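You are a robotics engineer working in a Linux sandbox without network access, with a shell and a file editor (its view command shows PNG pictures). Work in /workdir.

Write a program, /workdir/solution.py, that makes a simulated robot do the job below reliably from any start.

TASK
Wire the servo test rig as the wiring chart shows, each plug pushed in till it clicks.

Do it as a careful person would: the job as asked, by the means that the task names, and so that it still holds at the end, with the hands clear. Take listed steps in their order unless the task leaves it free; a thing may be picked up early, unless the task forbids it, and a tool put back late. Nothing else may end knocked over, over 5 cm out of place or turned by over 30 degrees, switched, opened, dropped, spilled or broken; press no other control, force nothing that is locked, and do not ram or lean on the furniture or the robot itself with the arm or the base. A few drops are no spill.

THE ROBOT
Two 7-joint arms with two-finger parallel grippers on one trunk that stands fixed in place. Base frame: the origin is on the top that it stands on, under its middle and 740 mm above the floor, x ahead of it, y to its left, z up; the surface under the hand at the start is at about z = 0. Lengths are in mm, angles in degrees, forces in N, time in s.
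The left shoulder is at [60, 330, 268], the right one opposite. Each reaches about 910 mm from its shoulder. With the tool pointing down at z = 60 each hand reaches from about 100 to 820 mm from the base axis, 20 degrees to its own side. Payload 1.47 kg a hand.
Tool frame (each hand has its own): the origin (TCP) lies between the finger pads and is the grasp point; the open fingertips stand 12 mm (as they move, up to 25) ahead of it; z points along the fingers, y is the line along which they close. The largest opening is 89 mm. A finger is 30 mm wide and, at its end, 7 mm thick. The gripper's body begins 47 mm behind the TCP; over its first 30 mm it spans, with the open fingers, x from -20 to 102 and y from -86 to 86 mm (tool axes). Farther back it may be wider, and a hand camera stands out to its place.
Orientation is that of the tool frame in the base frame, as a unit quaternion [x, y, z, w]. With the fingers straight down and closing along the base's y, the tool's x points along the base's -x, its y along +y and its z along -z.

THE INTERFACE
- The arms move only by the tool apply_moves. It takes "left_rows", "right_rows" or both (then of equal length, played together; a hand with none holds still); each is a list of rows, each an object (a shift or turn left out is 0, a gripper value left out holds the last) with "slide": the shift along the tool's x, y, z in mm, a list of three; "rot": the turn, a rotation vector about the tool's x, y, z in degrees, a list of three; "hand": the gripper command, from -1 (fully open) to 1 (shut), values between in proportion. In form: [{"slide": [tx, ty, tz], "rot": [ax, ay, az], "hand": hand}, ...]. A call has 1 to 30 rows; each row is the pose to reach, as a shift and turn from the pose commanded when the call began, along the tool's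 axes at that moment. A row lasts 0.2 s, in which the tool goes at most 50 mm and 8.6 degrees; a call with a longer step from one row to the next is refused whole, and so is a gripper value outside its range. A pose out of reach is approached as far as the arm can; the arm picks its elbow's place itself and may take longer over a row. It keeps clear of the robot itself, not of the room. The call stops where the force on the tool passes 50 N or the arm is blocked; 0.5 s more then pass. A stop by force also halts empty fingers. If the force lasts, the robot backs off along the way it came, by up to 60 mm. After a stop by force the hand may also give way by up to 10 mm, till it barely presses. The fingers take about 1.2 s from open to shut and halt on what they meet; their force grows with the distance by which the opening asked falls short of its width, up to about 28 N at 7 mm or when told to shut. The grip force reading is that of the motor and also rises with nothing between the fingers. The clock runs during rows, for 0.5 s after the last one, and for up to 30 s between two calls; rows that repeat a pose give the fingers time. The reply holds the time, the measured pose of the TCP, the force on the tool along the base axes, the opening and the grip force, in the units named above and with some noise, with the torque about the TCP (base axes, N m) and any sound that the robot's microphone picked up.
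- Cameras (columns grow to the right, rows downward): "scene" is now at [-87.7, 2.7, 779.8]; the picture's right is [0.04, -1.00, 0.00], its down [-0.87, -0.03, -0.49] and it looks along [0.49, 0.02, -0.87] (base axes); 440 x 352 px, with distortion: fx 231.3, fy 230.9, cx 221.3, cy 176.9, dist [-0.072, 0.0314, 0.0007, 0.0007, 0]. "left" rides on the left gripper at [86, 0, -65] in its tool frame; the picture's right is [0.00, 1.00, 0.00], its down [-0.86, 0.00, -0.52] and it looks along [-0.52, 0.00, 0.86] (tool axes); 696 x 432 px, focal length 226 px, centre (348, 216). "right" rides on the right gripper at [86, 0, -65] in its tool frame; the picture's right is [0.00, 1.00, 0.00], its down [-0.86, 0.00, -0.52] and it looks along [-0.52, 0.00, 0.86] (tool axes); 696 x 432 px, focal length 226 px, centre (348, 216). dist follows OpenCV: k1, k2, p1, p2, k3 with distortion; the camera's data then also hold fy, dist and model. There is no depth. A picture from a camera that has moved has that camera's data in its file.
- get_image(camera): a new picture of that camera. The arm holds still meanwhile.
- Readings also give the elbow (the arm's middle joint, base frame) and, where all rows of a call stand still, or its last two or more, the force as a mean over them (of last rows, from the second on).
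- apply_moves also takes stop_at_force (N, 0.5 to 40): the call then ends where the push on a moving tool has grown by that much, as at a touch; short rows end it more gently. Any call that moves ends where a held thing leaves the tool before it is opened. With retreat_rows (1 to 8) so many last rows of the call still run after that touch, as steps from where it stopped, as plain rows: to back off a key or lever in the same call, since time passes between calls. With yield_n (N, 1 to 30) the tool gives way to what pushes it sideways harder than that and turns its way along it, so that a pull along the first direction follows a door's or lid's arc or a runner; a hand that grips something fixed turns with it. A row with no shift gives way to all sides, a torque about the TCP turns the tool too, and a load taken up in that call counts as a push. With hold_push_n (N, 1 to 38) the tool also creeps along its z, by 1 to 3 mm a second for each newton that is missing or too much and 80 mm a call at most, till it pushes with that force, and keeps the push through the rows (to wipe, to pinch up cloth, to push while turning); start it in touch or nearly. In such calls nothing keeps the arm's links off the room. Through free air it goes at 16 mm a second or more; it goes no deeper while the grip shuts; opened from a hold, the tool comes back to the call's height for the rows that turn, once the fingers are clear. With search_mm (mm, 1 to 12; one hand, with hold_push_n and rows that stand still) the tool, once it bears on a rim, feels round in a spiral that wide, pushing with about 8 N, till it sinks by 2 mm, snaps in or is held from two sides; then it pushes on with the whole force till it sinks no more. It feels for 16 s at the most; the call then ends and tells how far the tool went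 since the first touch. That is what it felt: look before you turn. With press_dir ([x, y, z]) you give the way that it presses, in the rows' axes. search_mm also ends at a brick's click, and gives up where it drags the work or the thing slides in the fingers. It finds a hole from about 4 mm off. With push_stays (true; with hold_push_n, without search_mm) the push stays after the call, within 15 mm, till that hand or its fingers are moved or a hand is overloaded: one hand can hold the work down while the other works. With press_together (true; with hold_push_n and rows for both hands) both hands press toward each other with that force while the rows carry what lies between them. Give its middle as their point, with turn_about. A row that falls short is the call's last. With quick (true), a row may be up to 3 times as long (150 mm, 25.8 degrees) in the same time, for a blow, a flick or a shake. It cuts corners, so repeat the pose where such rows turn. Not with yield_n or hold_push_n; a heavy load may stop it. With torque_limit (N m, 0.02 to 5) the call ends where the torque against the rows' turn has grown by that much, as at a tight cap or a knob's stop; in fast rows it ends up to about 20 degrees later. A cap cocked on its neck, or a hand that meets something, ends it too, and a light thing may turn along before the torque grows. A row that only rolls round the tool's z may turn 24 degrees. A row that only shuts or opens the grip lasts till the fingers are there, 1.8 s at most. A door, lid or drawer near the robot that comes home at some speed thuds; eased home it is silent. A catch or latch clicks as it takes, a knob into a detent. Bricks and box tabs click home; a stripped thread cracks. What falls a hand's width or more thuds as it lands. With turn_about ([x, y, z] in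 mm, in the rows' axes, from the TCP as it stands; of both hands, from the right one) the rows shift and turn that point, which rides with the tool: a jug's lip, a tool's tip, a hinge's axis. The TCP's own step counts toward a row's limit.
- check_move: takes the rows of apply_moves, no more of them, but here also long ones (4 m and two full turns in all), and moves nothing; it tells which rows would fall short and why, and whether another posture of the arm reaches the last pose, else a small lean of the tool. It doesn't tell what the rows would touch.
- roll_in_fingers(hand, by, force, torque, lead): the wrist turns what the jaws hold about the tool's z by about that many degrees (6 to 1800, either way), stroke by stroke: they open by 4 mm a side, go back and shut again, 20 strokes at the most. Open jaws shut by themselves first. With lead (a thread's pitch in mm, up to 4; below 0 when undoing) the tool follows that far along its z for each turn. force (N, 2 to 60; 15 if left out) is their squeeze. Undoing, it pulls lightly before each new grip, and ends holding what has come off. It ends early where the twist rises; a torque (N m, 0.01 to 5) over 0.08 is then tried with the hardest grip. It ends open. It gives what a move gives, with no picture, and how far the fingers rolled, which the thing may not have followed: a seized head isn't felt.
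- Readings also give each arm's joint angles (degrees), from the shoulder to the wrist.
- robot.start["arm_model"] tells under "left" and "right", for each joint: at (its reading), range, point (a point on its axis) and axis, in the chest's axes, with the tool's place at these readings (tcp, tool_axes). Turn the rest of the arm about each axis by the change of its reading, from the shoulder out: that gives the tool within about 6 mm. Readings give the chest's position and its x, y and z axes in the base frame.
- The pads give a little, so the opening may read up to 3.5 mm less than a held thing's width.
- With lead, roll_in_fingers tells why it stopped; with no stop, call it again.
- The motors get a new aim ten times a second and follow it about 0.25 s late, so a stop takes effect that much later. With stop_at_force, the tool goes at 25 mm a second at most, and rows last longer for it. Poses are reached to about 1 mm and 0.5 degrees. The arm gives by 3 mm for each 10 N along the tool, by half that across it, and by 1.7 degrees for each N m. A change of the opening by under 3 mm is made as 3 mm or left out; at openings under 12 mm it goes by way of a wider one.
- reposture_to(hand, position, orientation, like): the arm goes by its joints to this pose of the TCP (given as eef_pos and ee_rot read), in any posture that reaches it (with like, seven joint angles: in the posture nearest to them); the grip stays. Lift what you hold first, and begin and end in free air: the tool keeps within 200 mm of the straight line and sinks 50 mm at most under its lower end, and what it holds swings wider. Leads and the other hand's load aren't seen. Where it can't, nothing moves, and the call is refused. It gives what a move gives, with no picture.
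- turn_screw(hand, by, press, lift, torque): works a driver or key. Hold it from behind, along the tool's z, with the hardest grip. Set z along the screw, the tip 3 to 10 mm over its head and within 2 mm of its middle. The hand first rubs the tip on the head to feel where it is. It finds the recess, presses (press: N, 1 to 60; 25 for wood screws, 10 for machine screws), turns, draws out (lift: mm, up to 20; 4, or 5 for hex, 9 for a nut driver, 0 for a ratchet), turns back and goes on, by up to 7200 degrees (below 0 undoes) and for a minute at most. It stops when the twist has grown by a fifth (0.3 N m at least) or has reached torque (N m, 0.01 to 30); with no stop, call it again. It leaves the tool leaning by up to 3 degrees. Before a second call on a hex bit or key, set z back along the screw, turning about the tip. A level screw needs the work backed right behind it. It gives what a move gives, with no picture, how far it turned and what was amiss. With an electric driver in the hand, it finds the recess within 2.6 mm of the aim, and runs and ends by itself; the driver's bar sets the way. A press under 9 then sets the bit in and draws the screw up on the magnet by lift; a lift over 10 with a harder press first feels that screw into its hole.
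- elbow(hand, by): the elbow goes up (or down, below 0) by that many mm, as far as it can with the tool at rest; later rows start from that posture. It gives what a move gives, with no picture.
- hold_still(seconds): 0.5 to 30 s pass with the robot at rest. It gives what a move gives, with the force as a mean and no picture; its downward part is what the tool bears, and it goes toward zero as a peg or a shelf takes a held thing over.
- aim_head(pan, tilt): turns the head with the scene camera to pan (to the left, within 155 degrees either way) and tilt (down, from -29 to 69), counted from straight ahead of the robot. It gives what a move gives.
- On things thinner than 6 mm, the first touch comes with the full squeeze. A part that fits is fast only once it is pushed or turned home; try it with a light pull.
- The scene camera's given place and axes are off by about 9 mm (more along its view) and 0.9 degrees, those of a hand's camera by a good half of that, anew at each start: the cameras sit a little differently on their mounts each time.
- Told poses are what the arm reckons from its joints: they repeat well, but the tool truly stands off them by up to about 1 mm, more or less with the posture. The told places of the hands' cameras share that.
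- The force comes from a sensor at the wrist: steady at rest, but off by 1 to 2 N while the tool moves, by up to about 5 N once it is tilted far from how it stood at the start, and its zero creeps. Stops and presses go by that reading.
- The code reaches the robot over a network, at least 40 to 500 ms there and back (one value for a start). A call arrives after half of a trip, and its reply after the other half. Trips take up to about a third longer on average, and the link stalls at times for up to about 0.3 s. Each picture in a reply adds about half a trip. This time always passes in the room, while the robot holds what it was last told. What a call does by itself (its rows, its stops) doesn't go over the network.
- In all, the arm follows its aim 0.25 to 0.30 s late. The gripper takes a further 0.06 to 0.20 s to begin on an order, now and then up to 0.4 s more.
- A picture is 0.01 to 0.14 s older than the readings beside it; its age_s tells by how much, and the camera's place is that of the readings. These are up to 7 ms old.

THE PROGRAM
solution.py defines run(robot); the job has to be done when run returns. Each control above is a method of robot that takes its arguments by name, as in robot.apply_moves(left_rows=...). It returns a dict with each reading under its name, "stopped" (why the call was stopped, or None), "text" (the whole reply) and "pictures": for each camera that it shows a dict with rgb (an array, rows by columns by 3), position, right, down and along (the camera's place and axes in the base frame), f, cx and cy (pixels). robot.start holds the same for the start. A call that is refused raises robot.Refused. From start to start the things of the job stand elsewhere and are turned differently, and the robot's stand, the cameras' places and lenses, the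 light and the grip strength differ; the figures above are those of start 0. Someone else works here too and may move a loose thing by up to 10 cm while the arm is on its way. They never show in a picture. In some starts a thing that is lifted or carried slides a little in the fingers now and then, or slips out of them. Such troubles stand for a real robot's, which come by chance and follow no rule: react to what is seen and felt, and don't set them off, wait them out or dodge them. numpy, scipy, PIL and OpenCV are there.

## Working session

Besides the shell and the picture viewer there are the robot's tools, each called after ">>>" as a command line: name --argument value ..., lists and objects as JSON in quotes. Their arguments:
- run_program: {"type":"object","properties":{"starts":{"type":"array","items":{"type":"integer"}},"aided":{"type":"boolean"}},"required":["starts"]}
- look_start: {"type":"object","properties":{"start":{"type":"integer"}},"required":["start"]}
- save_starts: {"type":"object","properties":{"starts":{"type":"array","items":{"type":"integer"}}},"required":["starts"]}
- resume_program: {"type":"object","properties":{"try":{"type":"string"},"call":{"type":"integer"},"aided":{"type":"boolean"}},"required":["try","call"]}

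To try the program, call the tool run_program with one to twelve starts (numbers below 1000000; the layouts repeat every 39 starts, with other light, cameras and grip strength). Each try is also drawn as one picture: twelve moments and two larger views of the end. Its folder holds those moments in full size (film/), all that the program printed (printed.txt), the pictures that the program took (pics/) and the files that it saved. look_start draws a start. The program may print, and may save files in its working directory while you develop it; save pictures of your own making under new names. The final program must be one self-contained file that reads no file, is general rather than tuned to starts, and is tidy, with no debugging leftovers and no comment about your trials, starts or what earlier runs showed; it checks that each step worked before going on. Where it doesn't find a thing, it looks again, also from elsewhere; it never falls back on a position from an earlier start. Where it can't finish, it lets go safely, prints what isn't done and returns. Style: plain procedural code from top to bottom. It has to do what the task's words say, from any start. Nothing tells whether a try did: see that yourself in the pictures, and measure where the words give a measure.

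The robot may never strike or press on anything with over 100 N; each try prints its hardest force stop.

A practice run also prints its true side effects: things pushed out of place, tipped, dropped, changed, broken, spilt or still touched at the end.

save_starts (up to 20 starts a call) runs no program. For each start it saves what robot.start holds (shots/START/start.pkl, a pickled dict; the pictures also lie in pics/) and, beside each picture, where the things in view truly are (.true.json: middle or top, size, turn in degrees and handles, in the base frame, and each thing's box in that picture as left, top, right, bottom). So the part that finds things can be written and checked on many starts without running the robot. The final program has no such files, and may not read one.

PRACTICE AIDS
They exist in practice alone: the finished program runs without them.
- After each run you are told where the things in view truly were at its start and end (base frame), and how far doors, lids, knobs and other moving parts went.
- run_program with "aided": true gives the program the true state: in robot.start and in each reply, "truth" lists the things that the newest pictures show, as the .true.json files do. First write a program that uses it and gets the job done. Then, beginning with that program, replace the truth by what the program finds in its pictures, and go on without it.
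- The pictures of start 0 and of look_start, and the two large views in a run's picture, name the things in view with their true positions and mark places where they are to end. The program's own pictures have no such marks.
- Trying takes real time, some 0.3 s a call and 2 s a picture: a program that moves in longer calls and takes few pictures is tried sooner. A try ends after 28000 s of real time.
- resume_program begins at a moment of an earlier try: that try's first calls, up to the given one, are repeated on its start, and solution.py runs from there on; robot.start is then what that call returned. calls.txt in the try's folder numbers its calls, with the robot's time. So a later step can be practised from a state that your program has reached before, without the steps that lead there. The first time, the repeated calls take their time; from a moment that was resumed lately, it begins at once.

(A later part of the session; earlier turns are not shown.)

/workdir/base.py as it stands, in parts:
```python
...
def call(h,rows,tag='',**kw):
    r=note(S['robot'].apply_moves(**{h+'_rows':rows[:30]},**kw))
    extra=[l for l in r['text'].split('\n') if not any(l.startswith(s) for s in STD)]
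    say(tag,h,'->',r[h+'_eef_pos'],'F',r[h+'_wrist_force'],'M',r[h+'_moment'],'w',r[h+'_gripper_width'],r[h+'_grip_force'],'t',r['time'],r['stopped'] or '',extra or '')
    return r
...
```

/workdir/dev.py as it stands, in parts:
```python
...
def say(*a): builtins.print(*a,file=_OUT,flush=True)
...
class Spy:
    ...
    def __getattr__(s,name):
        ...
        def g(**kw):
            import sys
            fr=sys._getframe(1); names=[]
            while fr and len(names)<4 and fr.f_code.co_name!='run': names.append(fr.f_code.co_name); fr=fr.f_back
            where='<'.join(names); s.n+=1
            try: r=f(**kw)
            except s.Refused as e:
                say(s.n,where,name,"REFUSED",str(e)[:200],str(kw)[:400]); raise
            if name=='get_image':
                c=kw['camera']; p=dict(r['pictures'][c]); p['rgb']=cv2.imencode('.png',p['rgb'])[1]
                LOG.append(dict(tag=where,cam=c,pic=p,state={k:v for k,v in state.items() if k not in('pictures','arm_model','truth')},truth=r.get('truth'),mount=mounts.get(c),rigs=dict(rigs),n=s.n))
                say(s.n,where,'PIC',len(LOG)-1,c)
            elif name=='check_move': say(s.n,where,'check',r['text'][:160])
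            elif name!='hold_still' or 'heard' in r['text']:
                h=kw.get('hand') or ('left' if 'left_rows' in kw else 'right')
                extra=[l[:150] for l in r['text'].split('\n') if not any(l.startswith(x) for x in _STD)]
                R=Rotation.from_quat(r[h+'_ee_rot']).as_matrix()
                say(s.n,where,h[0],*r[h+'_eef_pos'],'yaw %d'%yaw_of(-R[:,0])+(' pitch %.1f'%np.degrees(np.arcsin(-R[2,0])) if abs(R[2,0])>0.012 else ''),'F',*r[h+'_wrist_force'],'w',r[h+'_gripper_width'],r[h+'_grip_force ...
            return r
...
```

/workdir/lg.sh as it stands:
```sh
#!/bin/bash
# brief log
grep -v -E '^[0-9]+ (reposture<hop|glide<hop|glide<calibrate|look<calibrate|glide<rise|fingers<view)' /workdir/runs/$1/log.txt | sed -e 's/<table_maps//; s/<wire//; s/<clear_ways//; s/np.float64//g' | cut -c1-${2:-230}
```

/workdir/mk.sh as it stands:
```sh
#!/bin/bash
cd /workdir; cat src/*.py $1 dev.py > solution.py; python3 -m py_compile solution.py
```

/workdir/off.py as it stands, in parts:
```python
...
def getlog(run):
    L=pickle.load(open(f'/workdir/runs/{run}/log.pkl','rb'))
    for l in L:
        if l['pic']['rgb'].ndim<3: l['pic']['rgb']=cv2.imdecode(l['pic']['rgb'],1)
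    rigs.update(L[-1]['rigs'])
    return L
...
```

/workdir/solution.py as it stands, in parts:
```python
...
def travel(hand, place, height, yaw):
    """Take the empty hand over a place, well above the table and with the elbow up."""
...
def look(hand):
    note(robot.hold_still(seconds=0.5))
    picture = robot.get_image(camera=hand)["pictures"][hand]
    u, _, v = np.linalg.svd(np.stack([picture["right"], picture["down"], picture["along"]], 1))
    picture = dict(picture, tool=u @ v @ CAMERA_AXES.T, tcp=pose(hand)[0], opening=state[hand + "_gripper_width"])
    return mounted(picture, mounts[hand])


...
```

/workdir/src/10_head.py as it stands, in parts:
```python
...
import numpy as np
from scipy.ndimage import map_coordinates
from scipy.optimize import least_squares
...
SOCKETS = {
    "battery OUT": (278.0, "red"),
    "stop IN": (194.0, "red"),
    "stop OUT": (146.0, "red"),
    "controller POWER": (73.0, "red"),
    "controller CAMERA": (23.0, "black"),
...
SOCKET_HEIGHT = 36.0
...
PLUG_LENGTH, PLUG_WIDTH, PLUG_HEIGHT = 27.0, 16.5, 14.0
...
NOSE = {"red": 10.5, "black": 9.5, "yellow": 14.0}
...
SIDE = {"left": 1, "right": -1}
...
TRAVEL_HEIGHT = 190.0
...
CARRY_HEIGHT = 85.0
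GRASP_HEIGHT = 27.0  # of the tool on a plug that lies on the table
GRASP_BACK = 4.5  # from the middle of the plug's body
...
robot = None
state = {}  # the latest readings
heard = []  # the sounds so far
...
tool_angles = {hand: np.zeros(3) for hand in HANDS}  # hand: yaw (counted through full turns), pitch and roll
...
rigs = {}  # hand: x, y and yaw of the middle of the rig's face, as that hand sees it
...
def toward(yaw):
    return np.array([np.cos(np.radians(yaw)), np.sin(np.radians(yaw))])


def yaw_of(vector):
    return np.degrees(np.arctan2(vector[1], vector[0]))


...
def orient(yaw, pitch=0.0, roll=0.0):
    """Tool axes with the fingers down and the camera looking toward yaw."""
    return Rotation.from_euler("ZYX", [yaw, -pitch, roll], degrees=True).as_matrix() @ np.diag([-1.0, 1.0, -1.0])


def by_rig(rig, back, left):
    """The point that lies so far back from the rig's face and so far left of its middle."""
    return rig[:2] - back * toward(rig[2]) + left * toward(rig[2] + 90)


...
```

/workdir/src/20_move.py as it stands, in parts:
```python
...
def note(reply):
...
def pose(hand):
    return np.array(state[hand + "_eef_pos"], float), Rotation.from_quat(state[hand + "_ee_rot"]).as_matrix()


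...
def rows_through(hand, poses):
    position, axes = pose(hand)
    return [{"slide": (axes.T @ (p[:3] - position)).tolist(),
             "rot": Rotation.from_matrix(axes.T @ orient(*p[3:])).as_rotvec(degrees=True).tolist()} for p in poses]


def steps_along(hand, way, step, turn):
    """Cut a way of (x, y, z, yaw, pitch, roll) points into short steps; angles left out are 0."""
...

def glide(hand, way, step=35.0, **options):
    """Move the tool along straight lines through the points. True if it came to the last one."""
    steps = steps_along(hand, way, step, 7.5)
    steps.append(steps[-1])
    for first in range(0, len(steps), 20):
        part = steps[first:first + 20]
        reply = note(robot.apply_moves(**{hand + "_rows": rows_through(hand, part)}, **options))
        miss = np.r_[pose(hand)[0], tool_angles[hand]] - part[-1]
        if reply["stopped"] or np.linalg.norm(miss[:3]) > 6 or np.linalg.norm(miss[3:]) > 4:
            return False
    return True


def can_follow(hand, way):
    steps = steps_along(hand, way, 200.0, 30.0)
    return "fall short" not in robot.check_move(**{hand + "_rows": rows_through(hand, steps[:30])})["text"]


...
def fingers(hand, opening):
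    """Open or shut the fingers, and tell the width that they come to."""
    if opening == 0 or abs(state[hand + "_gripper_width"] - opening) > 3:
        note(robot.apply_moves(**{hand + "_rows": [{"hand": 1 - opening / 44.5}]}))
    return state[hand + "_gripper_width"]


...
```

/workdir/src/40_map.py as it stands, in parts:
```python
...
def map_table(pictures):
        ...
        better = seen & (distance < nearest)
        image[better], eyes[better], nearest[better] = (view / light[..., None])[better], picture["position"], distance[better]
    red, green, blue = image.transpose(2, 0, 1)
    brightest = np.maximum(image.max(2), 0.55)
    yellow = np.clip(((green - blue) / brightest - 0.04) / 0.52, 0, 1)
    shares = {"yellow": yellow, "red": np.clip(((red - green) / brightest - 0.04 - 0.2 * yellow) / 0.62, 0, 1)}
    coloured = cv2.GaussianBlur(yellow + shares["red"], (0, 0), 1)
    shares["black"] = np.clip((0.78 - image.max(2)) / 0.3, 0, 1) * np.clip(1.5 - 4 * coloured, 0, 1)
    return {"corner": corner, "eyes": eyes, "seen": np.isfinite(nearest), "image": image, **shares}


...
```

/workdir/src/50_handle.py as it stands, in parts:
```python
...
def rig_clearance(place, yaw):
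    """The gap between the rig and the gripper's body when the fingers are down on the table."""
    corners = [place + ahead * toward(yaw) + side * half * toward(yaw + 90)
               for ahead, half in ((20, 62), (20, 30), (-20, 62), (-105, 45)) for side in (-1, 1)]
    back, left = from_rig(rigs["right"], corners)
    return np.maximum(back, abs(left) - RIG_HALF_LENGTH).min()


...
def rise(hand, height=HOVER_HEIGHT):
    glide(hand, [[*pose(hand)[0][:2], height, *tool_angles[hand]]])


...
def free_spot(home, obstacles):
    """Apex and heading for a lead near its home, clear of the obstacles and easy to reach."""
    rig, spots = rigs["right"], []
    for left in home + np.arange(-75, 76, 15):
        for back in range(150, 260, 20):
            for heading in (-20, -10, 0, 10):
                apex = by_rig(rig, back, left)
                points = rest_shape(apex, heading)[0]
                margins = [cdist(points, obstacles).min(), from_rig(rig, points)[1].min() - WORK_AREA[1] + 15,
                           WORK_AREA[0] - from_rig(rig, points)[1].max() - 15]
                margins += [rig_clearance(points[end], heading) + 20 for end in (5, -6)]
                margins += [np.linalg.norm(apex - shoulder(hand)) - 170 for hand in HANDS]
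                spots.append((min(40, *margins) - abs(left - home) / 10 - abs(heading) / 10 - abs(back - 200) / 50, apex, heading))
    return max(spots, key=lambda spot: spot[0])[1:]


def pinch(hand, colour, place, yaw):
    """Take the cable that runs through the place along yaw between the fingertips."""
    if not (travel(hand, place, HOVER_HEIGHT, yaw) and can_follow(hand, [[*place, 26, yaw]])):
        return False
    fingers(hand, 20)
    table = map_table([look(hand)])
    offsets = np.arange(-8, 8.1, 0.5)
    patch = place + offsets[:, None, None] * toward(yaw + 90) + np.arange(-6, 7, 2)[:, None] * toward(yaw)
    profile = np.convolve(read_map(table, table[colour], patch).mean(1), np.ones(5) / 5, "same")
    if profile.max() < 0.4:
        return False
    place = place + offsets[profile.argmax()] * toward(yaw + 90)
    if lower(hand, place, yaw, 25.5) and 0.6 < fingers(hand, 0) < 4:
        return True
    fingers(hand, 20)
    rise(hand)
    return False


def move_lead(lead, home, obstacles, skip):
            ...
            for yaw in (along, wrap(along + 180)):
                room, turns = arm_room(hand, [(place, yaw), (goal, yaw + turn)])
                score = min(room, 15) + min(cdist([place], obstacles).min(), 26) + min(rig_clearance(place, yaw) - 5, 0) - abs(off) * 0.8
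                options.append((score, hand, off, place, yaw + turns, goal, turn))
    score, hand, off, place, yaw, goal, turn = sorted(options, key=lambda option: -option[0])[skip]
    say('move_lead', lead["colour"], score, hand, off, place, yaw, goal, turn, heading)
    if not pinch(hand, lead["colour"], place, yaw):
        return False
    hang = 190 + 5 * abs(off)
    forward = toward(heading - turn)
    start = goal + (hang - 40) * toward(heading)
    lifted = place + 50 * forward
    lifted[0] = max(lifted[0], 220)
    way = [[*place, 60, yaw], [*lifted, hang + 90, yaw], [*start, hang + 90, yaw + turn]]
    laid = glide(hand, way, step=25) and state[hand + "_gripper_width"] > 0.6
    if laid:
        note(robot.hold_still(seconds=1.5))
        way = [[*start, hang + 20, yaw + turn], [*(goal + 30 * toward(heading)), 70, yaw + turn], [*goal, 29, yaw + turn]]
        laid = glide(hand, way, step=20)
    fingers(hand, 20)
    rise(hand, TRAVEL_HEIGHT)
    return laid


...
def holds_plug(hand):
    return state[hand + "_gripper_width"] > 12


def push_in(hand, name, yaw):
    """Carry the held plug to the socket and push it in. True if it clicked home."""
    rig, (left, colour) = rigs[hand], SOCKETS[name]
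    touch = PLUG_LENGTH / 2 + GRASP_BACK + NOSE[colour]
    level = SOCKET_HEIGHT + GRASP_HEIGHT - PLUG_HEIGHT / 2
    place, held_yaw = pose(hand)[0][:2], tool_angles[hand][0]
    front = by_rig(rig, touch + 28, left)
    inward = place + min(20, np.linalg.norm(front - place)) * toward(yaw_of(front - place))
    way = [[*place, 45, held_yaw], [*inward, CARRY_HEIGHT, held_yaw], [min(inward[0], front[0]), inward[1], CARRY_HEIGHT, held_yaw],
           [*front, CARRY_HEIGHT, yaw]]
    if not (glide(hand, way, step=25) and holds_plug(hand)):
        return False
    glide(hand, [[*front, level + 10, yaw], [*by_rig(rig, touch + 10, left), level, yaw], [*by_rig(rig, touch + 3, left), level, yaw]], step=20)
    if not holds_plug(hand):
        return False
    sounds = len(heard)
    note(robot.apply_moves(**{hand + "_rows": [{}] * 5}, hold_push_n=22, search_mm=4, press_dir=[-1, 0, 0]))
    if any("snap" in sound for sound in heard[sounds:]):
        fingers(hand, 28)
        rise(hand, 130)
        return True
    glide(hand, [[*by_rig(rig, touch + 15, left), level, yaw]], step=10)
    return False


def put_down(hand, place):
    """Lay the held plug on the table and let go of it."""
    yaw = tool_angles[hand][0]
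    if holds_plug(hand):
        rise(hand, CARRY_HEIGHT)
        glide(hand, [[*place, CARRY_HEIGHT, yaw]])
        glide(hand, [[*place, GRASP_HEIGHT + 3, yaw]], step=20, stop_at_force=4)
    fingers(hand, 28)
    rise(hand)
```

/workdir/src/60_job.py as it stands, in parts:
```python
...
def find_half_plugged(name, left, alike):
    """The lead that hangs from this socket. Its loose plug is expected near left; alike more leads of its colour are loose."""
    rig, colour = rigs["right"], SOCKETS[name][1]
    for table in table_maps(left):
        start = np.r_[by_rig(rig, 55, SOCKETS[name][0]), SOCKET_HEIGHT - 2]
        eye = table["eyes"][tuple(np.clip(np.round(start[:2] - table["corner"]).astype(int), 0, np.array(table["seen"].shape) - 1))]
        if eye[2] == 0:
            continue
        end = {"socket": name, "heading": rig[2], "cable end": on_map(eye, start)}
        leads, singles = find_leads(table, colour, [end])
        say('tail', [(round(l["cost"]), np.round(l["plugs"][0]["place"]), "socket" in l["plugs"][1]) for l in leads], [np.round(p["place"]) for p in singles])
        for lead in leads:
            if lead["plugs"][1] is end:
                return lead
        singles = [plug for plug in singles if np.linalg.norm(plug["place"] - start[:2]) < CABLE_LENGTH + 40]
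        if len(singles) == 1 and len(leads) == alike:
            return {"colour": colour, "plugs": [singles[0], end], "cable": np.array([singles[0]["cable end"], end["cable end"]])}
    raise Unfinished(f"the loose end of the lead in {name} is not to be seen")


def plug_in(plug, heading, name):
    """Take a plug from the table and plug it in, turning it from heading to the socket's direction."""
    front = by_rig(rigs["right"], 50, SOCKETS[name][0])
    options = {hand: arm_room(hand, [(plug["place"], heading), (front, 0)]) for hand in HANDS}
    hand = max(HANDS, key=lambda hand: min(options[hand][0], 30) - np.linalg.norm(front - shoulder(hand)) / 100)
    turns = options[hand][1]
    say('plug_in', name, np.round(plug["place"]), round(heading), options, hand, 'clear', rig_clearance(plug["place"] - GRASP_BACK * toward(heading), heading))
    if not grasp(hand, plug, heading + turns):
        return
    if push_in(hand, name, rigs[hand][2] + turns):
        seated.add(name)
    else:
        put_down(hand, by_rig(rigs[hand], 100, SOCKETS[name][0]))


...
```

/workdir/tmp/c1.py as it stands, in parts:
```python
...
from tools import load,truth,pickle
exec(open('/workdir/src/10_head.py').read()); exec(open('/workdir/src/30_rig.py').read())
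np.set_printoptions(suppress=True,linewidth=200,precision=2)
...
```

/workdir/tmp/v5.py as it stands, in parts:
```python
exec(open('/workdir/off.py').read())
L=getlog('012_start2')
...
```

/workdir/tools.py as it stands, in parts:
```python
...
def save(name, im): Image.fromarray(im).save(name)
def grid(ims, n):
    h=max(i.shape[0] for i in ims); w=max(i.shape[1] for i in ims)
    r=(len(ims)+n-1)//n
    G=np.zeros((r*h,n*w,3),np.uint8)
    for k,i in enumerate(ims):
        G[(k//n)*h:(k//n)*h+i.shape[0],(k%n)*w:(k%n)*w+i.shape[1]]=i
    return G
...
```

```bash
cd /workdir && python3 - <<'E'
p='src/50_handle.py'; s=open(p).read()
a=s.index('def push_in'); b=s.index('def put_down')
s=s[:a]+'''def before_socket(hand, name, gap, yaw, pitch, above=0):
    """The tool's pose that has the tip of the held plug so far in front of a socket."""
    left, colour = SOCKETS[name]
    tip = np.array([-(GRASP_BACK + PLUG_LENGTH / 2 + NOSE[colour]), 0, GRASP_HEIGHT - PLUG_HEIGHT / 2])
    return [*(np.r_[by_rig(rigs[hand], gap, left), SOCKET_HEIGHT + above] - orient(yaw, pitch) @ tip), yaw, pitch]


def carry(hand, name, yaw):
    """Lift the held plug and take it over the other leads to the front of a socket."""
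    place, held_yaw = pose(hand)[0][:2], tool_angles[hand][0]
    front = np.array(before_socket(hand, name, 28, yaw, 0)[:2])
    inward = place + min(20, np.linalg.norm(front - place)) * toward(yaw_of(front - place))
    way = [[*place, 45, held_yaw], [*inward, CARRY_HEIGHT, held_yaw],
           [min(inward[0], front[0]), inward[1], CARRY_HEIGHT, held_yaw], [*front, CARRY_HEIGHT, yaw]]
    return glide(hand, way, step=25) and holds_plug(hand)


def push_in(hand, name, yaw):
    """Push the held plug in and let go once it clicks. The push tips the hand forward, so it begins leaning back."""
    for pitch in (5, 11, 0):
        way = [before_socket(hand, name, gap, yaw, pitch, above) for gap, above in ((20, 6), (10, 0), (3, 0))]
        if not (glide(hand, way, step=15) and holds_plug(hand)):
            return False
        sounds = len(heard)
        note(robot.apply_moves(**{hand + "_rows": [{}] * 5}, hold_push_n=22, search_mm=4,
                               press_dir=(pose(hand)[1].T @ [*toward(yaw), 0]).tolist()))
        if any("snap" in sound for sound in heard[sounds:]):
            fingers(hand, 28)
            rise(hand, 130)
            return True
        glide(hand, [[*(pose(hand)[0] - [*(22 * toward(yaw)), 0]), *tool_angles[hand]]], step=8)
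    return False


'''+s[b:]
a=s.index('    hang = 190 + 5'); b=s.index('    fingers(hand, 20)\n    rise(hand, TRAVEL_HEIGHT)')
s=s[:a]+'''    hang = 190 + 5 * abs(off)
    lifted = place + 50 * toward(heading - turn)
    lifted[0] = max(lifted[0], 220)
    path = [[*(goal + ahead * toward(heading)), height, yaw + turn]
            for ahead, height in ((hang + 25, hang + 90), (hang + 15, hang + 42), (hang - 75, hang), (0, 29))]
    laid = glide(hand, [[*place, 60, yaw], [*lifted, hang + 90, yaw], path[0]], step=25)
    if laid and state[hand + "_gripper_width"] > 0.6:
        note(robot.hold_still(seconds=3))
        laid = glide(hand, path[1:], step=20)
'''+s[b:]
s=s.replace('''                margins += [rig_clearance(points[end], heading) + 20 for end in (5, -6)]
''','''                margins += [rig_clearance(points[end], heading) + 15 for end in (0, -1)]
''')
s=s.replace('for heading in (-20, -10, 0, 10):','for heading in (-25, -15, -5, 5):').replace('abs(heading) / 10','abs(heading + 10) / 10')
open(p,'w').write(s)
p='src/60_job.py'; s=open(p).read()
s=s.replace('''    if push_in(hand, name, rigs[hand][2] + turns):''','''    if carry(hand, name, rigs[hand][2] + turns) and push_in(hand, name, rigs[hand][2] + turns):''')
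s=s.replace('''        eye = table["eyes"][tuple(np.clip(np.round(start[:2] - table["corner"]).astype(int), 0, np.array(table["seen"].shape) - 1))]
        if eye[2] == 0:
            continue
''','''        eye = min(table["cameras"], key=lambda camera: np.linalg.norm(camera - start))
''')
open(p,'w').write(s)
p='src/40_map.py'; s=open(p).read()
s=s.replace('''    return {"corner": corner, "eyes": eyes,''','''    return {"corner": corner, "cameras": [picture["position"] for picture in pictures], "eyes": eyes,''')
open(p,'w').write(s)
p='dev.py'; s=open(p).read()
s=s.replace("'t',r['time'],extra or '')","'t',r['time'],('ELBOW %s'%r[h+'_elbow'] if r[h+'_elbow'][2]<400 else ''),extra or '')")
s=s.replace("extra=[l[:150] for l in","extra=[l[:150].split('; the commanded')[0].replace('the %s tool went since the first touch: '%h,'').replace('stopped in row 5 (%s hand): it sank and bears again, or is held from two sides'%h,'sank') for l in")
open(p,'w').write(s)
E
./mk.sh
```

```text
(no output)
```

>>> run_program --starts '[2,0,15,31]' --aided true

```text
start 2: the program ran to its end; ended at 291 s after 175 calls; force stops 0; side effects: none; picture: runs/019_start2/film.png
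truly, at the start (base frame, mm): power lead middle [240.0, -11.0, 3.0]; power plug middle [328.0, 49.0, 7.0], turned -78.0 degrees; power plug middle [345.0, -29.0, 7.0], turned -78.0 degrees; bus lead middle [292.0, 137.0, 3.0]; bus plug middle [393.0, 177.0, 7.0], turned -90.0 degrees; bus plug middle [392.0, 97.0, 7.0], turned -90.0 degrees; camera lead middle [254.0, -287.0, 3.0]; camera plug middle [355.0, -251.0, 7.0], turned -92.0 degrees; camera plug middle [351.0, -331.0, 7.0], turned -92.0 degrees; power lead middle [274.0, 333.0, 3.0]; power plug middle [381.0, 330.0, 7.0], turned -114.0 degrees; power plug middle [349.0, 257.0, 7.0], turned -114.0 degrees; bus lead middle [288.0, -140.0, 3.0]; bus plug middle [389.0, -100.0, 7.0], turned -91.0 degrees; bus plug middle [389.0, -180.0, 7.0], turned -91.0 degrees; wiring chart middle [625.0, 0.0, 133.0], turned -90.0 degrees
truly, at the end (base frame, mm): power lead middle [240.0, -11.0, 3.0]; power plug middle [328.0, 49.0, 7.0], turned -78.0 degrees; power plug middle [345.0, -29.0, 7.0], turned -78.0 degrees; bus lead middle [292.0, 137.0, 3.0]; bus plug middle [393.0, 177.0, 7.0], turned -90.0 degrees; bus plug middle [392.0, 97.0, 7.0], turned -90.0 degrees; camera lead middle [254.0, -287.0, 3.0]; camera plug middle [355.0, -251.0, 7.0], turned -92.0 degrees; camera plug middle [351.0, -331.0, 7.0], turned -92.0 degrees; power lead middle [274.0, 333.0, 3.0]; power plug middle [381.0, 330.0, 7.0], turned -114.0 degrees; power plug middle [349.0, 257.0, 7.0], turned -114.0 degrees; bus lead middle [307.0, -604.0, 3.0]; bus plug middle [408.0, -550.0, 7.0], turned -88.0 degrees; bus plug middle [404.0, -670.0, 7.0], turned -99.0 degrees; spare wheel middle [360.0, -770.0, 13.0], turned 40.0 degrees
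Stopped: the loose leads cannot all be made out
Not plugged: battery OUT, stop IN, stop OUT, controller POWER, controller CAMERA, controller BUS, camera USB, shoulder IN, shoulder OUT, elbow IN

start 0: the program ran to its end; ended at 247 s after 173 calls; force stops 0; side effects: none; picture: runs/019_start0/film.png
truly, at the start (base frame, mm): power lead middle [257.0, 71.0, 3.0]; power plug middle [363.0, 88.0, 7.0], turned -103.0 degrees; power plug middle [345.0, 10.0, 7.0], turned -103.0 degrees; bus lead middle [233.0, 224.0, 4.0]; bus plug middle [343.0, 212.0, 8.0], turned -119.0 degrees; bus plug middle [301.0, 143.0, 7.0], turned -117.0 degrees; camera lead middle [216.0, -237.0, 3.0]; camera plug middle [291.0, -160.0, 7.0], turned -66.0 degrees; camera plug middle [323.0, -234.0, 7.0], turned -66.0 degrees; power lead middle [228.0, 240.0, 5.0]; power plug middle [262.0, 333.0, 7.0], turned -50.0 degrees; power plug middle [344.0, 275.0, 7.0], turned -60.0 degrees; bus lead middle [290.0, -72.0, 3.0]; bus plug middle [394.0, -42.0, 7.0], turned -96.0 degrees; bus plug middle [387.0, -122.0, 7.0], turned -96.0 degrees; wiring chart middle [625.0, 50.0, 133.0], turned -90.0 degrees
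truly, at the end (base frame, mm): power lead middle [257.0, 71.0, 3.0]; power plug middle [363.0, 88.0, 7.0], turned -103.0 degrees; power plug middle [345.0, 10.0, 7.0], turned -103.0 degrees; bus lead middle [233.0, 224.0, 4.0]; bus plug middle [343.0, 212.0, 8.0], turned -119.0 degrees; bus plug middle [301.0, 143.0, 7.0], turned -117.0 degrees; camera lead middle [216.0, -237.0, 3.0]; camera plug middle [291.0, -160.0, 7.0], turned -66.0 degrees; camera plug middle [323.0, -234.0, 7.0], turned -66.0 degrees; power lead middle [228.0, 240.0, 5.0]; power plug middle [262.0, 333.0, 7.0], turned -50.0 degrees; power plug middle [344.0, 275.0, 7.0], turned -60.0 degrees; bus lead middle [297.0, -565.0, 7.0]; bus plug middle [286.0, -625.0, 7.0], turned 152.0 degrees; bus plug middle [403.0, -604.0, 7.0], turned -97.0 degrees; spare wheel middle [360.0, -720.0, 13.0], turned 40.0 degrees
Stopped: the loose leads cannot all be made out
Not plugged: battery OUT, stop IN, stop OUT, controller POWER, controller CAMERA, controller BUS, camera USB, shoulder IN, shoulder OUT, elbow IN

start 15: the program ran to its end; ended at 301 s after 176 calls; force stops 0; side effects: none; picture: runs/019_start15/film.png
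truly, at the start (base frame, mm): power lead middle [247.0, -12.0, 4.0]; power plug middle [353.0, -20.0, 7.0], turned -115.0 degrees; power plug middle [318.0, -92.0, 7.0], turned -116.0 degrees; bus lead middle [229.0, 69.0, 5.0]; bus plug middle [327.0, 119.0, 7.0], turned -85.0 degrees; bus plug middle [332.0, 40.0, 8.0], turned -83.0 degrees; camera lead middle [260.0, -331.0, 4.0]; camera plug middle [346.0, -289.0, 8.0], turned -92.0 degrees; camera plug middle [371.0, -360.0, 7.0], turned -84.0 degrees; power lead middle [207.0, 123.0, 3.0]; power plug middle [307.0, 163.0, 7.0], turned -90.0 degrees; power plug middle [306.0, 83.0, 7.0], turned -89.0 degrees; bus lead middle [255.0, -239.0, 5.0]; bus plug middle [342.0, -160.0, 7.0], turned -67.0 degrees; bus plug middle [353.0, -239.0, 7.0], turned -63.0 degrees; wiring chart middle [623.0, -49.0, 133.0], turned -88.0 degrees
truly, at the end (base frame, mm): power lead middle [247.0, -12.0, 4.0]; power plug middle [353.0, -20.0, 7.0], turned -115.0 degrees; power plug middle [318.0, -92.0, 7.0], turned -116.0 degrees; bus lead middle [229.0, 69.0, 5.0]; bus plug middle [327.0, 119.0, 7.0], turned -85.0 degrees; bus plug middle [332.0, 40.0, 8.0], turned -83.0 degrees; camera lead middle [233.0, -305.0, 3.0]; camera plug middle [219.0, -161.0, 7.0], turned -10.0 degrees; camera plug middle [370.0, -356.0, 7.0], turned -98.0 degrees; power lead middle [207.0, 123.0, 3.0]; power plug middle [307.0, 163.0, 7.0], turned -90.0 degrees; power plug middle [306.0, 83.0, 7.0], turned -89.0 degrees; bus lead middle [328.0, -615.0, 16.0]; bus plug middle [423.0, -608.0, 9.0], turned 150.0 degrees; bus plug middle [437.0, -628.0, 9.0], turned 153.0 degrees; spare wheel middle [360.0, -820.0, 13.0], turned 40.0 degrees
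Stopped: the loose leads cannot all be made out
Not plugged: battery OUT, stop IN, stop OUT, controller POWER, controller CAMERA, controller BUS, camera USB, shoulder IN, shoulder OUT, elbow IN

start 31: the program ran to its end; ended at 996 s after 545 calls; force stops 0; side effects: none; picture: runs/019_start31/film.png
truly, at the start (base frame, mm): power lead middle [275.0, -23.0, 3.0]; power plug middle [360.0, 41.0, 7.0], turned -75.0 degrees; power plug middle [381.0, -36.0, 7.0], turned -75.0 degrees; bus lead middle [221.0, 134.0, 3.0]; bus plug middle [326.0, 162.0, 7.0], turned -97.0 degrees; bus plug middle [316.0, 82.0, 7.0], turned -97.0 degrees; camera lead middle [208.0, -229.0, 3.0]; camera plug middle [310.0, -196.0, 7.0], turned -94.0 degrees; camera plug middle [304.0, -276.0, 7.0], turned -94.0 degrees; power lead middle [294.0, 212.0, 3.0]; power plug middle [387.0, 255.0, 7.0], turned -82.0 degrees; power plug middle [398.0, 175.0, 7.0], turned -82.0 degrees; bus lead middle [295.0, -142.0, 3.0]; bus plug middle [398.0, -120.0, 7.0], turned -96.0 degrees; bus plug middle [390.0, -200.0, 7.0], turned -96.0 degrees; wiring chart middle [630.0, 16.0, 133.0], turned -89.0 degrees
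truly, at the end (base frame, mm): power lead middle [332.0, 110.0, 19.0]; power plug middle [429.0, 146.0, 36.0], turned -90.0 degrees; power plug middle [429.0, 73.0, 36.0], turned -90.0 degrees; bus lead middle [334.0, -98.0, 21.0]; bus plug middle [430.0, -27.0, 36.0], turned -90.0 degrees; bus plug middle [430.0, -168.0, 36.0], turned -90.0 degrees; camera lead middle [334.0, -39.0, 18.0]; camera plug middle [429.0, 23.0, 36.0], turned -90.0 degrees; camera plug middle [429.0, -101.0, 36.0], turned -90.0 degrees; power lead middle [332.0, 246.0, 20.0]; power plug middle [428.0, 278.0, 37.0], turned -90.0 degrees; power plug middle [429.0, 194.0, 36.0], turned -90.0 degrees; bus lead middle [330.0, -241.0, 25.0]; bus plug middle [430.0, -212.0, 36.0], turned -90.0 degrees; bus plug middle [430.0, -285.0, 36.0], turned -90.0 degrees; spare wheel middle [360.0, -770.0, 13.0], turned 40.0 degrees
All ten plugs have clicked home.
```

```bash
cd /workdir && for s in 2 0 15; do ./lg.sh 019_start$s 200 | grep -v 'look<view' | head -14; done; cat > tmp/v6.py <<'E'
exec(open('/workdir/off.py').read())
ims=[]
for a in sys.argv[1:]:
    r,i=a.split(':'); L=getlog(r); l=L[int(i)]; im=np.ascontiguousarray(l['pic']['rgb'][::-1,::-1] if l['cam']!='scene' else l['pic']['rgb']); cv2.putText(im,a,(5,425),0,0.6,(0,0,255),2); ims.append(im)
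tools.save('tmp/v6.png',tools.grid(ims,2))
E
python3 tmp/v6.py 019_start2:26 019_start0:26 019_start15:26 019_start15:27
```

```text
move_lead yellow 41.0 right 0 [ 227.81404681 -139.14482325] -95.51437930669925 [ 252.73925612 -600.14425175] 0.5143793066993112 -5
95 can_follow<pinch<move_lead check every row is in reach
96 fingers<pinch<move_lead r 227.0 -139.5 109.8 yaw -95 F 0.0 -0.3 0.4 w 19.8 0.1 j 48 1 -36 t 144.5  
98 look<pinch<move_lead PIC 25 right
99 glide<lower<pinch<move_lead r 228.6 -138.8 85.5 yaw -95 F 0.3 -0.1 0.3 w 19.8 0.1 j 48 1 -36 t 147.7  
100 glide<lower<pinch<move_lead r 228.3 -139.4 25.5 yaw -95 F 0.3 0.1 0.8 w 19.8 0.1 j 48 1 -37 t 151.2  
101 fingers<pinch<move_lead r 228.1 -139.3 25.5 yaw -95 F 0.1 -0.1 0.1 w 3.4 27.8 j 47 1 -36 t 153.0  
102 glide<move_lead r 351.1 -325.7 278.9 yaw -95 F -0.3 0.3 -0.9 w 3.0 27.6 j 34 -25 -67 t 157.9  
103 glide<move_lead r 467.3 -618.2 279.3 yaw -95 F -0.3 -0.1 -0.3 w 3.0 28.1 j 35 -78 -132 t 161.5  
105 glide<move_lead r 252.4 -601.0 29.5 yaw -94 F 0.0 -0.7 -0.1 w 2.3 27.6 j 51 -106 -142 t 170.0  
106 fingers<move_lead r 252.8 -600.9 29.6 yaw -94 F 0.0 -0.2 0.3 w 19.8 0.1 j 51 -106 -142 t 171.4  
## Stopped: the loose leads cannot all be made out
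## Not plugged: battery OUT, stop IN, stop OUT, controller POWER, controller CAMERA, controller BUS, camera USB, shoulder IN, shoulder OUT, elbow IN
move_lead yellow 41.0 right 0 [229.16540786 -67.15637537] -99.51437930669938 [ 252.52845072 -549.43586052] 4.514379306699311 -5
94 can_follow<pinch<move_lead check every row is in reach
95 fingers<pinch<move_lead r 229.4 -67.0 110.6 yaw -99 F -0.4 0.1 -0.1 w 19.6 0.1 j 59 -2 -22 t 120.5  
97 look<pinch<move_lead PIC 25 right
98 glide<lower<pinch<move_lead r 230.2 -67.2 84.8 yaw -99 F -0.4 0.5 0.1 w 19.6 0.0 j 59 -2 -23 t 123.0  
99 glide<lower<pinch<move_lead r 230.9 -67.5 25.4 yaw -99 F -0.3 0.3 0.7 w 19.6 0.2 j 58 -2 -23 t 126.2  
100 fingers<pinch<move_lead r 230.9 -67.6 25.3 yaw -99 F -0.1 0.1 0.0 w 3.7 27.6 j 58 -2 -23 t 127.6  
101 glide<move_lead r 346.1 -254.5 279.7 yaw -97 F -0.2 0.3 -1.2 w 3.7 27.5 j 46 -23 -52 t 132.2  
102 glide<move_lead r 467.8 -568.1 279.0 yaw -95 F -0.3 0.0 -0.8 w 3.2 28.3 j 61 -82 -101 t 135.8  
104 glide<move_lead r 251.7 -550.3 29.5 yaw -94 F 0.1 0.2 -0.3 w 3.2 27.9 j 23 -84 -95 t 143.9  
105 fingers<move_lead r 251.7 -550.3 29.6 yaw -94 F -0.1 0.2 -0.5 w 20.5 0.1 j 23 -84 -95 t 145.1  
## Stopped: the loose leads cannot all be made out
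## Not plugged: battery OUT, stop IN, stop OUT, controller POWER, controller CAMERA, controller BUS, camera USB, shoulder IN, shoulder OUT, elbow IN
move_lead yellow 31.4 right -12 [ 222.57012715 -208.63732203] -149.51437930669925 [ 290.17653178 -611.56106631] -31.88562069330078 -5
96 can_follow<pinch<move_lead check every row is in reach
97 fingers<pinch<move_lead r 222.9 -208.6 110.1 yaw -149 F 0.0 0.2 0.3 w 20.1 0.1 j 37 0 6 t 151.7  
99 look<pinch<move_lead PIC 25 right
100 glide<lower<pinch<move_lead r 222.4 -209.0 84.5 yaw -149 F 0.3 0.1 0.2 w 20.1 0.0 j 36 0 6 t 155.0  
101 glide<lower<pinch<move_lead r 222.8 -208.1 25.7 yaw -149 F 0.0 0.3 0.3 w 20.1 0.1 j 56 -33 26 t 158.5  
102 fingers<pinch<move_lead r 222.8 -208.1 25.7 yaw -149 F -0.1 0.1 0.2 w 3.7 27.6 j 56 -33 26 t 160.2  
103 glide<move_lead r 347.9 -308.0 340.0 yaw -158 F -0.3 0.0 0.1 w 3.7 27.6 j 58 -34 11 t 165.1  
104 glide<move_lead r 563.7 -635.0 342.9 yaw 178 F -0.2 0.2 -0.1 w 3.7 27.9 j 109 -108 -10 t 169.3  
106 glide<move_lead r 324.3 -613.0 74.4 yaw 178 F -0.1 0.2 0.5 w 3.7 27.5 j 44 -92 -8 t 178.2  
107 glide<move_lead r 289.9 -611.6 29.2 yaw 178 F 0.5 0.3 1.7 w 3.7 28.3 j 44 -100 -6 t 179.9  
108 fingers<move_lead r 289.9 -611.7 29.2 yaw 178 F 0.0 0.0 0.7 w 20.4 0.2 j 44 -100 -6 t 181.4  
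## Stopped: the loose leads cannot all be made out
## Not plugged: battery OUT, stop IN, stop OUT, controller POWER, controller CAMERA, controller BUS, camera USB, shoulder IN, shoulder OUT, elbow IN
```

View /workdir/tmp/v6.png

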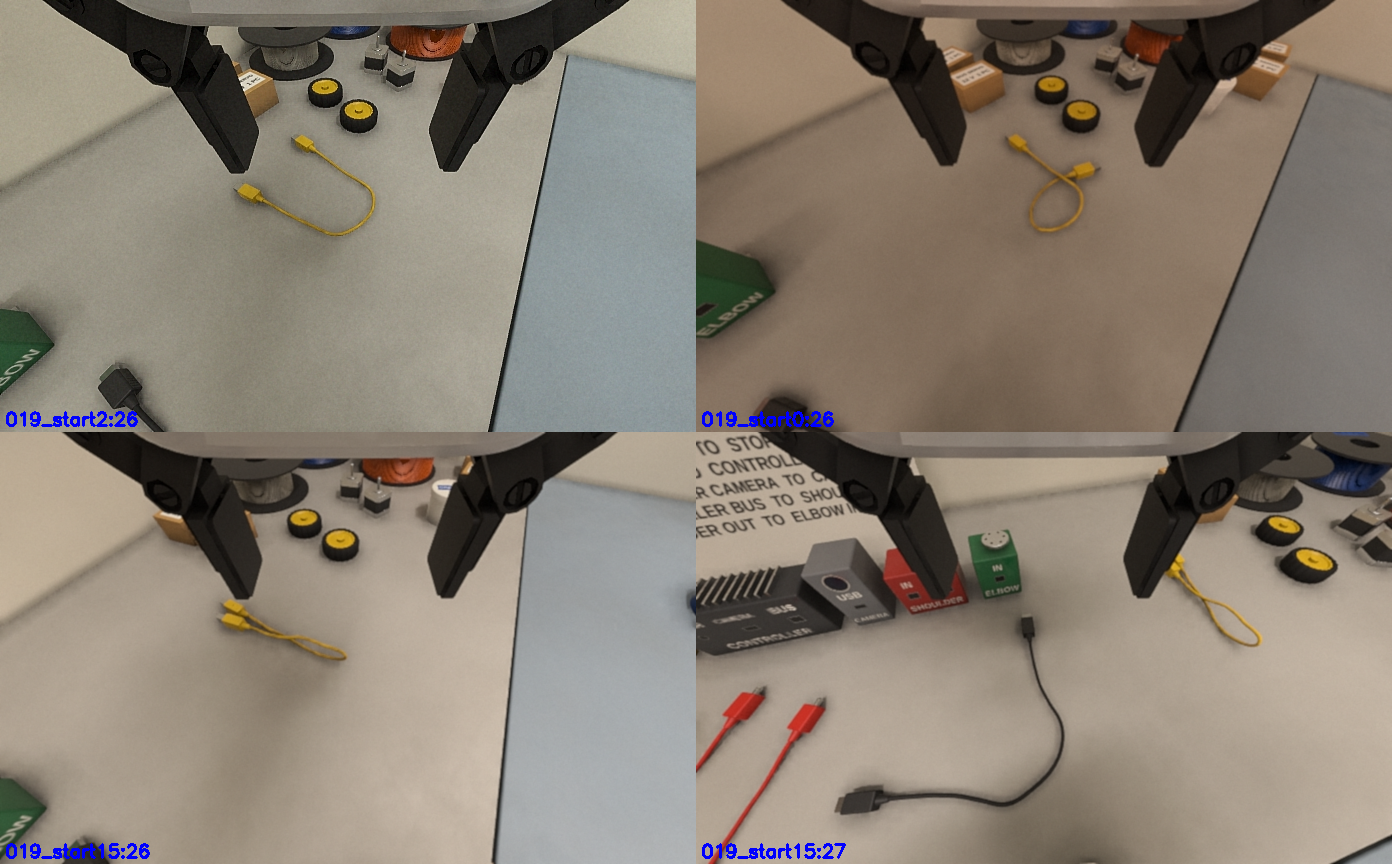

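```bash
cd /workdir && python3 - <<'E'
p='src/20_move.py'; s=open(p).read()
a=s.index('def glide'); b=s.index('def can_follow')
s=s[:a]+'''def follow(hand, steps, **options):
    """Play the steps as the rows of one call. True if the tool came to the last one."""
    reply = note(robot.apply_moves(**{hand + "_rows": rows_through(hand, steps)}, **options))
    miss = np.r_[pose(hand)[0], tool_angles[hand]] - steps[-1]
    return not reply["stopped"] and np.linalg.norm(miss[:3]) < 6 and np.linalg.norm(miss[3:]) < 4


def glide(hand, way, step=35.0, **options):
    """Move the tool along straight lines through the points. True if it came to the last one."""
    steps = steps_along(hand, way, step, 7.5)
    steps.append(steps[-1])
    return all(follow(hand, steps[first:first + 20], **options) for first in range(0, len(steps), 20))


def sweep(hand, way):
    """Like glide, with round corners and a gentle start and stop, so that a hanging lead does not swing."""
    steps = np.array([np.r_[pose(hand)[0], tool_angles[hand]]] + steps_along(hand, way, 5.0, 0.9))
    steps = uniform_filter1d(np.pad(steps, ((5, 5), (0, 0)), "edge"), 11, axis=0, mode="nearest")
    ease = (1 - np.cos(np.linspace(0, np.pi, 31)[1:])) / 2
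    marks = np.linspace(0, len(steps) - 1, len(steps) // 180 + 2)
    return all(follow(hand, interp1d(np.arange(len(steps)), steps, axis=0)(first + ease * (last - first)))
               for first, last in zip(marks, marks[1:]))


'''+s[b:]
open(p,'w').write(s)
p='src/10_head.py'; s=open(p).read()
s=s.replace('from scipy.ndimage import map_coordinates','from scipy.interpolate import interp1d\nfrom scipy.ndimage import map_coordinates, uniform_filter1d')
open(p,'w').write(s)
E
cat > ex8.py <<'E'
def shoulder(hand): return np.array([60.,SIDE[hand]*330])
def tell(tag,n=1):
  for k in range(n):
    r=robot.get_image(camera='scene'); T=r['truth']; p=pose('right')[0]
    say(tag,r.get('time'),np.round(p),[(np.round(q['centre']-p*[1,1,0]).astype(int).tolist(),q['tilt']) for q in T if q['name']=='bus plug' and np.linalg.norm(q['centre'][:2]-p[:2])<200 and q['centre'][1]<0])
def run(r):
    global robot
    robot=r; note(r.start); h='right'
    place=pose(h)[0][:2]; yaw=tool_angles[h][0]; u=toward(yaw+90)
    sweep(h,[[*(place+a*u),z,yaw] for a,z in ((0,60),(22,120),(90,192),(135,220),(140,280))]); tell('lifted',6)
    goal=np.array([252,-550]); u=toward(-5)
    path=[[*(goal+a*u),z,-95] for a,z in ((215,280),(205,232),(115,190),(0,29))]
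    sweep(h,path[:1]); tell('moved',6)
    sweep(h,path[1:]); tell('laid')
    fingers(h,20); rise(h,190); tell('end')
E
./mk.sh ex8.py
```

```text
(no output)
```

>>> resume_program --try "019_start0" --call 100 --aided true

```text
start 0: the program ran to its end; ended at 153 s after 19 calls; force stops 0; side effects: none; picture: runs/020_start0/film.png
truly, at the start (base frame, mm): power lead middle [257.0, 71.0, 3.0]; power plug middle [363.0, 88.0, 7.0], turned -103.0 degrees; power plug middle [345.0, 10.0, 7.0], turned -103.0 degrees; bus lead middle [233.0, 224.0, 4.0]; bus plug middle [343.0, 212.0, 8.0], turned -119.0 degrees; bus plug middle [301.0, 143.0, 7.0], turned -117.0 degrees; camera lead middle [216.0, -237.0, 3.0]; camera plug middle [291.0, -160.0, 7.0], turned -66.0 degrees; camera plug middle [323.0, -234.0, 7.0], turned -66.0 degrees; power lead middle [228.0, 240.0, 5.0]; power plug middle [262.0, 333.0, 7.0], turned -50.0 degrees; power plug middle [344.0, 275.0, 7.0], turned -60.0 degrees; bus lead middle [290.0, -72.0, 3.0]; bus plug middle [394.0, -42.0, 7.0], turned -96.0 degrees; bus plug middle [387.0, -122.0, 7.0], turned -96.0 degrees; wiring chart middle [625.0, 50.0, 133.0], turned -90.0 degrees
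truly, at the end (base frame, mm): power lead middle [257.0, 71.0, 3.0]; power plug middle [363.0, 88.0, 7.0], turned -103.0 degrees; power plug middle [345.0, 10.0, 7.0], turned -103.0 degrees; bus lead middle [233.0, 224.0, 4.0]; bus plug middle [343.0, 212.0, 8.0], turned -119.0 degrees; bus plug middle [301.0, 143.0, 7.0], turned -117.0 degrees; camera lead middle [216.0, -237.0, 3.0]; camera plug middle [291.0, -160.0, 7.0], turned -66.0 degrees; camera plug middle [323.0, -234.0, 7.0], turned -66.0 degrees; power lead middle [228.0, 240.0, 5.0]; power plug middle [262.0, 333.0, 7.0], turned -50.0 degrees; power plug middle [344.0, 275.0, 7.0], turned -60.0 degrees; bus lead middle [307.0, -553.0, 3.0]; bus plug middle [408.0, -511.0, 7.0], turned -95.0 degrees; bus plug middle [406.0, -605.0, 7.0], turned -93.0 degrees; spare wheel middle [360.0, -720.0, 13.0], turned 40.0 degrees
```

```bash
cd /workdir && grep -v -E 'PIC' runs/020_start0/log.txt | cut -c1-250
```

```text
1 follow<<genexpr><sweep r 368.2 -90.5 280.6 yaw -99 F -0.1 -0.2 -0.8 w 3.7 27.5 j 52 -12 -39 t 134.2  
lifted None [368. -90. 281.] [([10, 50, 103], 4), ([-4, -36, 96], 2)]
lifted None [368. -90. 281.] [([4, 44, 102], 5), ([16, -44, 98], 6)]
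lifted None [368. -90. 281.] [([5, 38, 102], 4), ([16, -44, 99], 6)]
lifted None [368. -90. 281.] [([10, 38, 102], 2), ([-2, -38, 97], 1)]
lifted None [368. -90. 281.] [([13, 42, 102], 0), ([-21, -30, 97], 9)]
lifted None [368. -90. 281.] [([10, 46, 103], 3), ([-28, -28, 98], 11)]
8 follow<<genexpr><sweep r 466.0 -568.7 278.6 yaw -95 F 0.1 0.3 -0.6 w 3.7 27.9 j 42 -70 -112 t 141.8  
moved None [ 466. -569.  279.] [([-1, 42, 99], 4), ([-2, -36, 95], 2)]
moved None [ 466. -569.  279.] [([-4, 44, 99], 6), ([-8, -33, 95], 4)]
moved None [ 466. -569.  279.] [([-1, 45, 99], 4), ([-11, -32, 95], 6)]
moved None [ 466. -569.  279.] [([7, 43, 99], 1), ([-8, -35, 95], 5)]
moved None [ 466. -569.  279.] [([11, 40, 99], 0), ([-1, -39, 95], 2)]
moved None [ 466. -569.  279.] [([9, 40, 99], 1), ([4, -39, 95], 1)]
15 follow<<genexpr><sweep r 252.0 -549.9 29.8 yaw -94 F -0.1 0.1 -0.5 w 3.2 28.1 j 19 -77 -103 t 149.3  
laid None [ 252. -550.   30.] [([154, 39, 7], 90), ([150, -55, 7], 90)]
17 fingers r 252.0 -549.9 29.8 yaw -94 F -0.3 0.0 -0.1 w 20.5 0.1 j 19 -78 -103 t 150.7  
18 follow<<genexpr><glide<rise r 251.8 -550.1 189.9 yaw -94 F -0.3 0.0 -0.3 w 20.5 0.1 j 2 -45 -104 t 152.5  
end None [ 252. -550.  190.] [([156, 39, 7], 90), ([154, -55, 7], 90)]
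```

```bash
cd /workdir && cat > ex8.py <<'E'
def shoulder(hand): return np.array([60.,SIDE[hand]*330])
def tell(tag,n=1):
  for k in range(n):
    r=robot.get_image(camera='scene'); T=r['truth']; p=pose('right')[0]
    say(tag,np.round(p),[(q['name'][0],np.round(q['centre']-p*[1,1,0]).astype(int).tolist(),q['tilt'],q['yaw']+90,q['foot_top_z']) for q in T if 'plug' in q['name'] and np.linalg.norm(q['centre'][:2]-p[:2])<300 and q['centre'][1]<-100])
def run(r):
    global robot
    robot=r; note(r.start); h='right'
    place=pose(h)[0][:2]; yaw=tool_angles[h][0]; u=toward(5)
    hang=250
    sweep(h,[[*(place+a*u),z,yaw] for a,z in ((0,60),(22,120),(90,192),(135,220),(140,hang+90))]); tell('lifted',2)
    goal=np.array([240,-610]); u=toward(-5)
    path=[[*(goal+a*u),z,-95] for a,z in ((hang+25,hang+90),(hang+15,hang+42),(hang-75,hang),(0,29))]
    sweep(h,path[:1]); tell('moved',3)
    robot.get_image(camera='left')
    sweep(h,path[1:]); tell('laid')
    fingers(h,20); rise(h,190); tell('end')
    travel(h,np.array([260,-600]),190,-60); fingers(h,89); look(h)
E
./mk.sh ex8.py; sed -i 's/^    robot=r; note(r.start); h=.right.$/&; parked.add("left")/' solution.py
```

```text
(no output)
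```

>>> resume_program --try "019_start15" --call 102 --aided true

```text
start 15: the program ran to its end; ended at 197 s after 18 calls; force stops 0; side effects: none; picture: runs/021_start15/film.png
truly, at the start (base frame, mm): power lead middle [247.0, -12.0, 4.0]; power plug middle [353.0, -20.0, 7.0], turned -115.0 degrees; power plug middle [318.0, -92.0, 7.0], turned -116.0 degrees; bus lead middle [229.0, 69.0, 5.0]; bus plug middle [327.0, 119.0, 7.0], turned -85.0 degrees; bus plug middle [332.0, 40.0, 8.0], turned -83.0 degrees; camera lead middle [260.0, -331.0, 4.0]; camera plug middle [346.0, -289.0, 8.0], turned -92.0 degrees; camera plug middle [371.0, -360.0, 7.0], turned -84.0 degrees; power lead middle [207.0, 123.0, 3.0]; power plug middle [307.0, 163.0, 7.0], turned -90.0 degrees; power plug middle [306.0, 83.0, 7.0], turned -89.0 degrees; bus lead middle [255.0, -239.0, 5.0]; bus plug middle [342.0, -160.0, 7.0], turned -67.0 degrees; bus plug middle [353.0, -239.0, 7.0], turned -63.0 degrees; wiring chart middle [623.0, -49.0, 133.0], turned -88.0 degrees
truly, at the end (base frame, mm): power lead middle [247.0, -12.0, 4.0]; power plug middle [353.0, -20.0, 7.0], turned -115.0 degrees; power plug middle [318.0, -92.0, 7.0], turned -116.0 degrees; bus lead middle [229.0, 69.0, 5.0]; bus plug middle [327.0, 119.0, 7.0], turned -85.0 degrees; bus plug middle [332.0, 40.0, 8.0], turned -83.0 degrees; camera lead middle [290.0, -267.0, 3.0]; camera plug middle [394.0, -232.0, 7.0], turned -97.0 degrees; camera plug middle [373.0, -355.0, 7.0], turned -119.0 degrees; power lead middle [207.0, 123.0, 3.0]; power plug middle [307.0, 163.0, 7.0], turned -90.0 degrees; power plug middle [306.0, 83.0, 7.0], turned -89.0 degrees; bus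 lead middle [297.0, -623.0, 3.0]; bus plug middle [320.0, -513.0, 7.0], turned -48.0 degrees; bus plug middle [428.0, -618.0, 7.0], turned -69.0 degrees; spare wheel middle [360.0, -820.0, 13.0], turned 40.0 degrees
```

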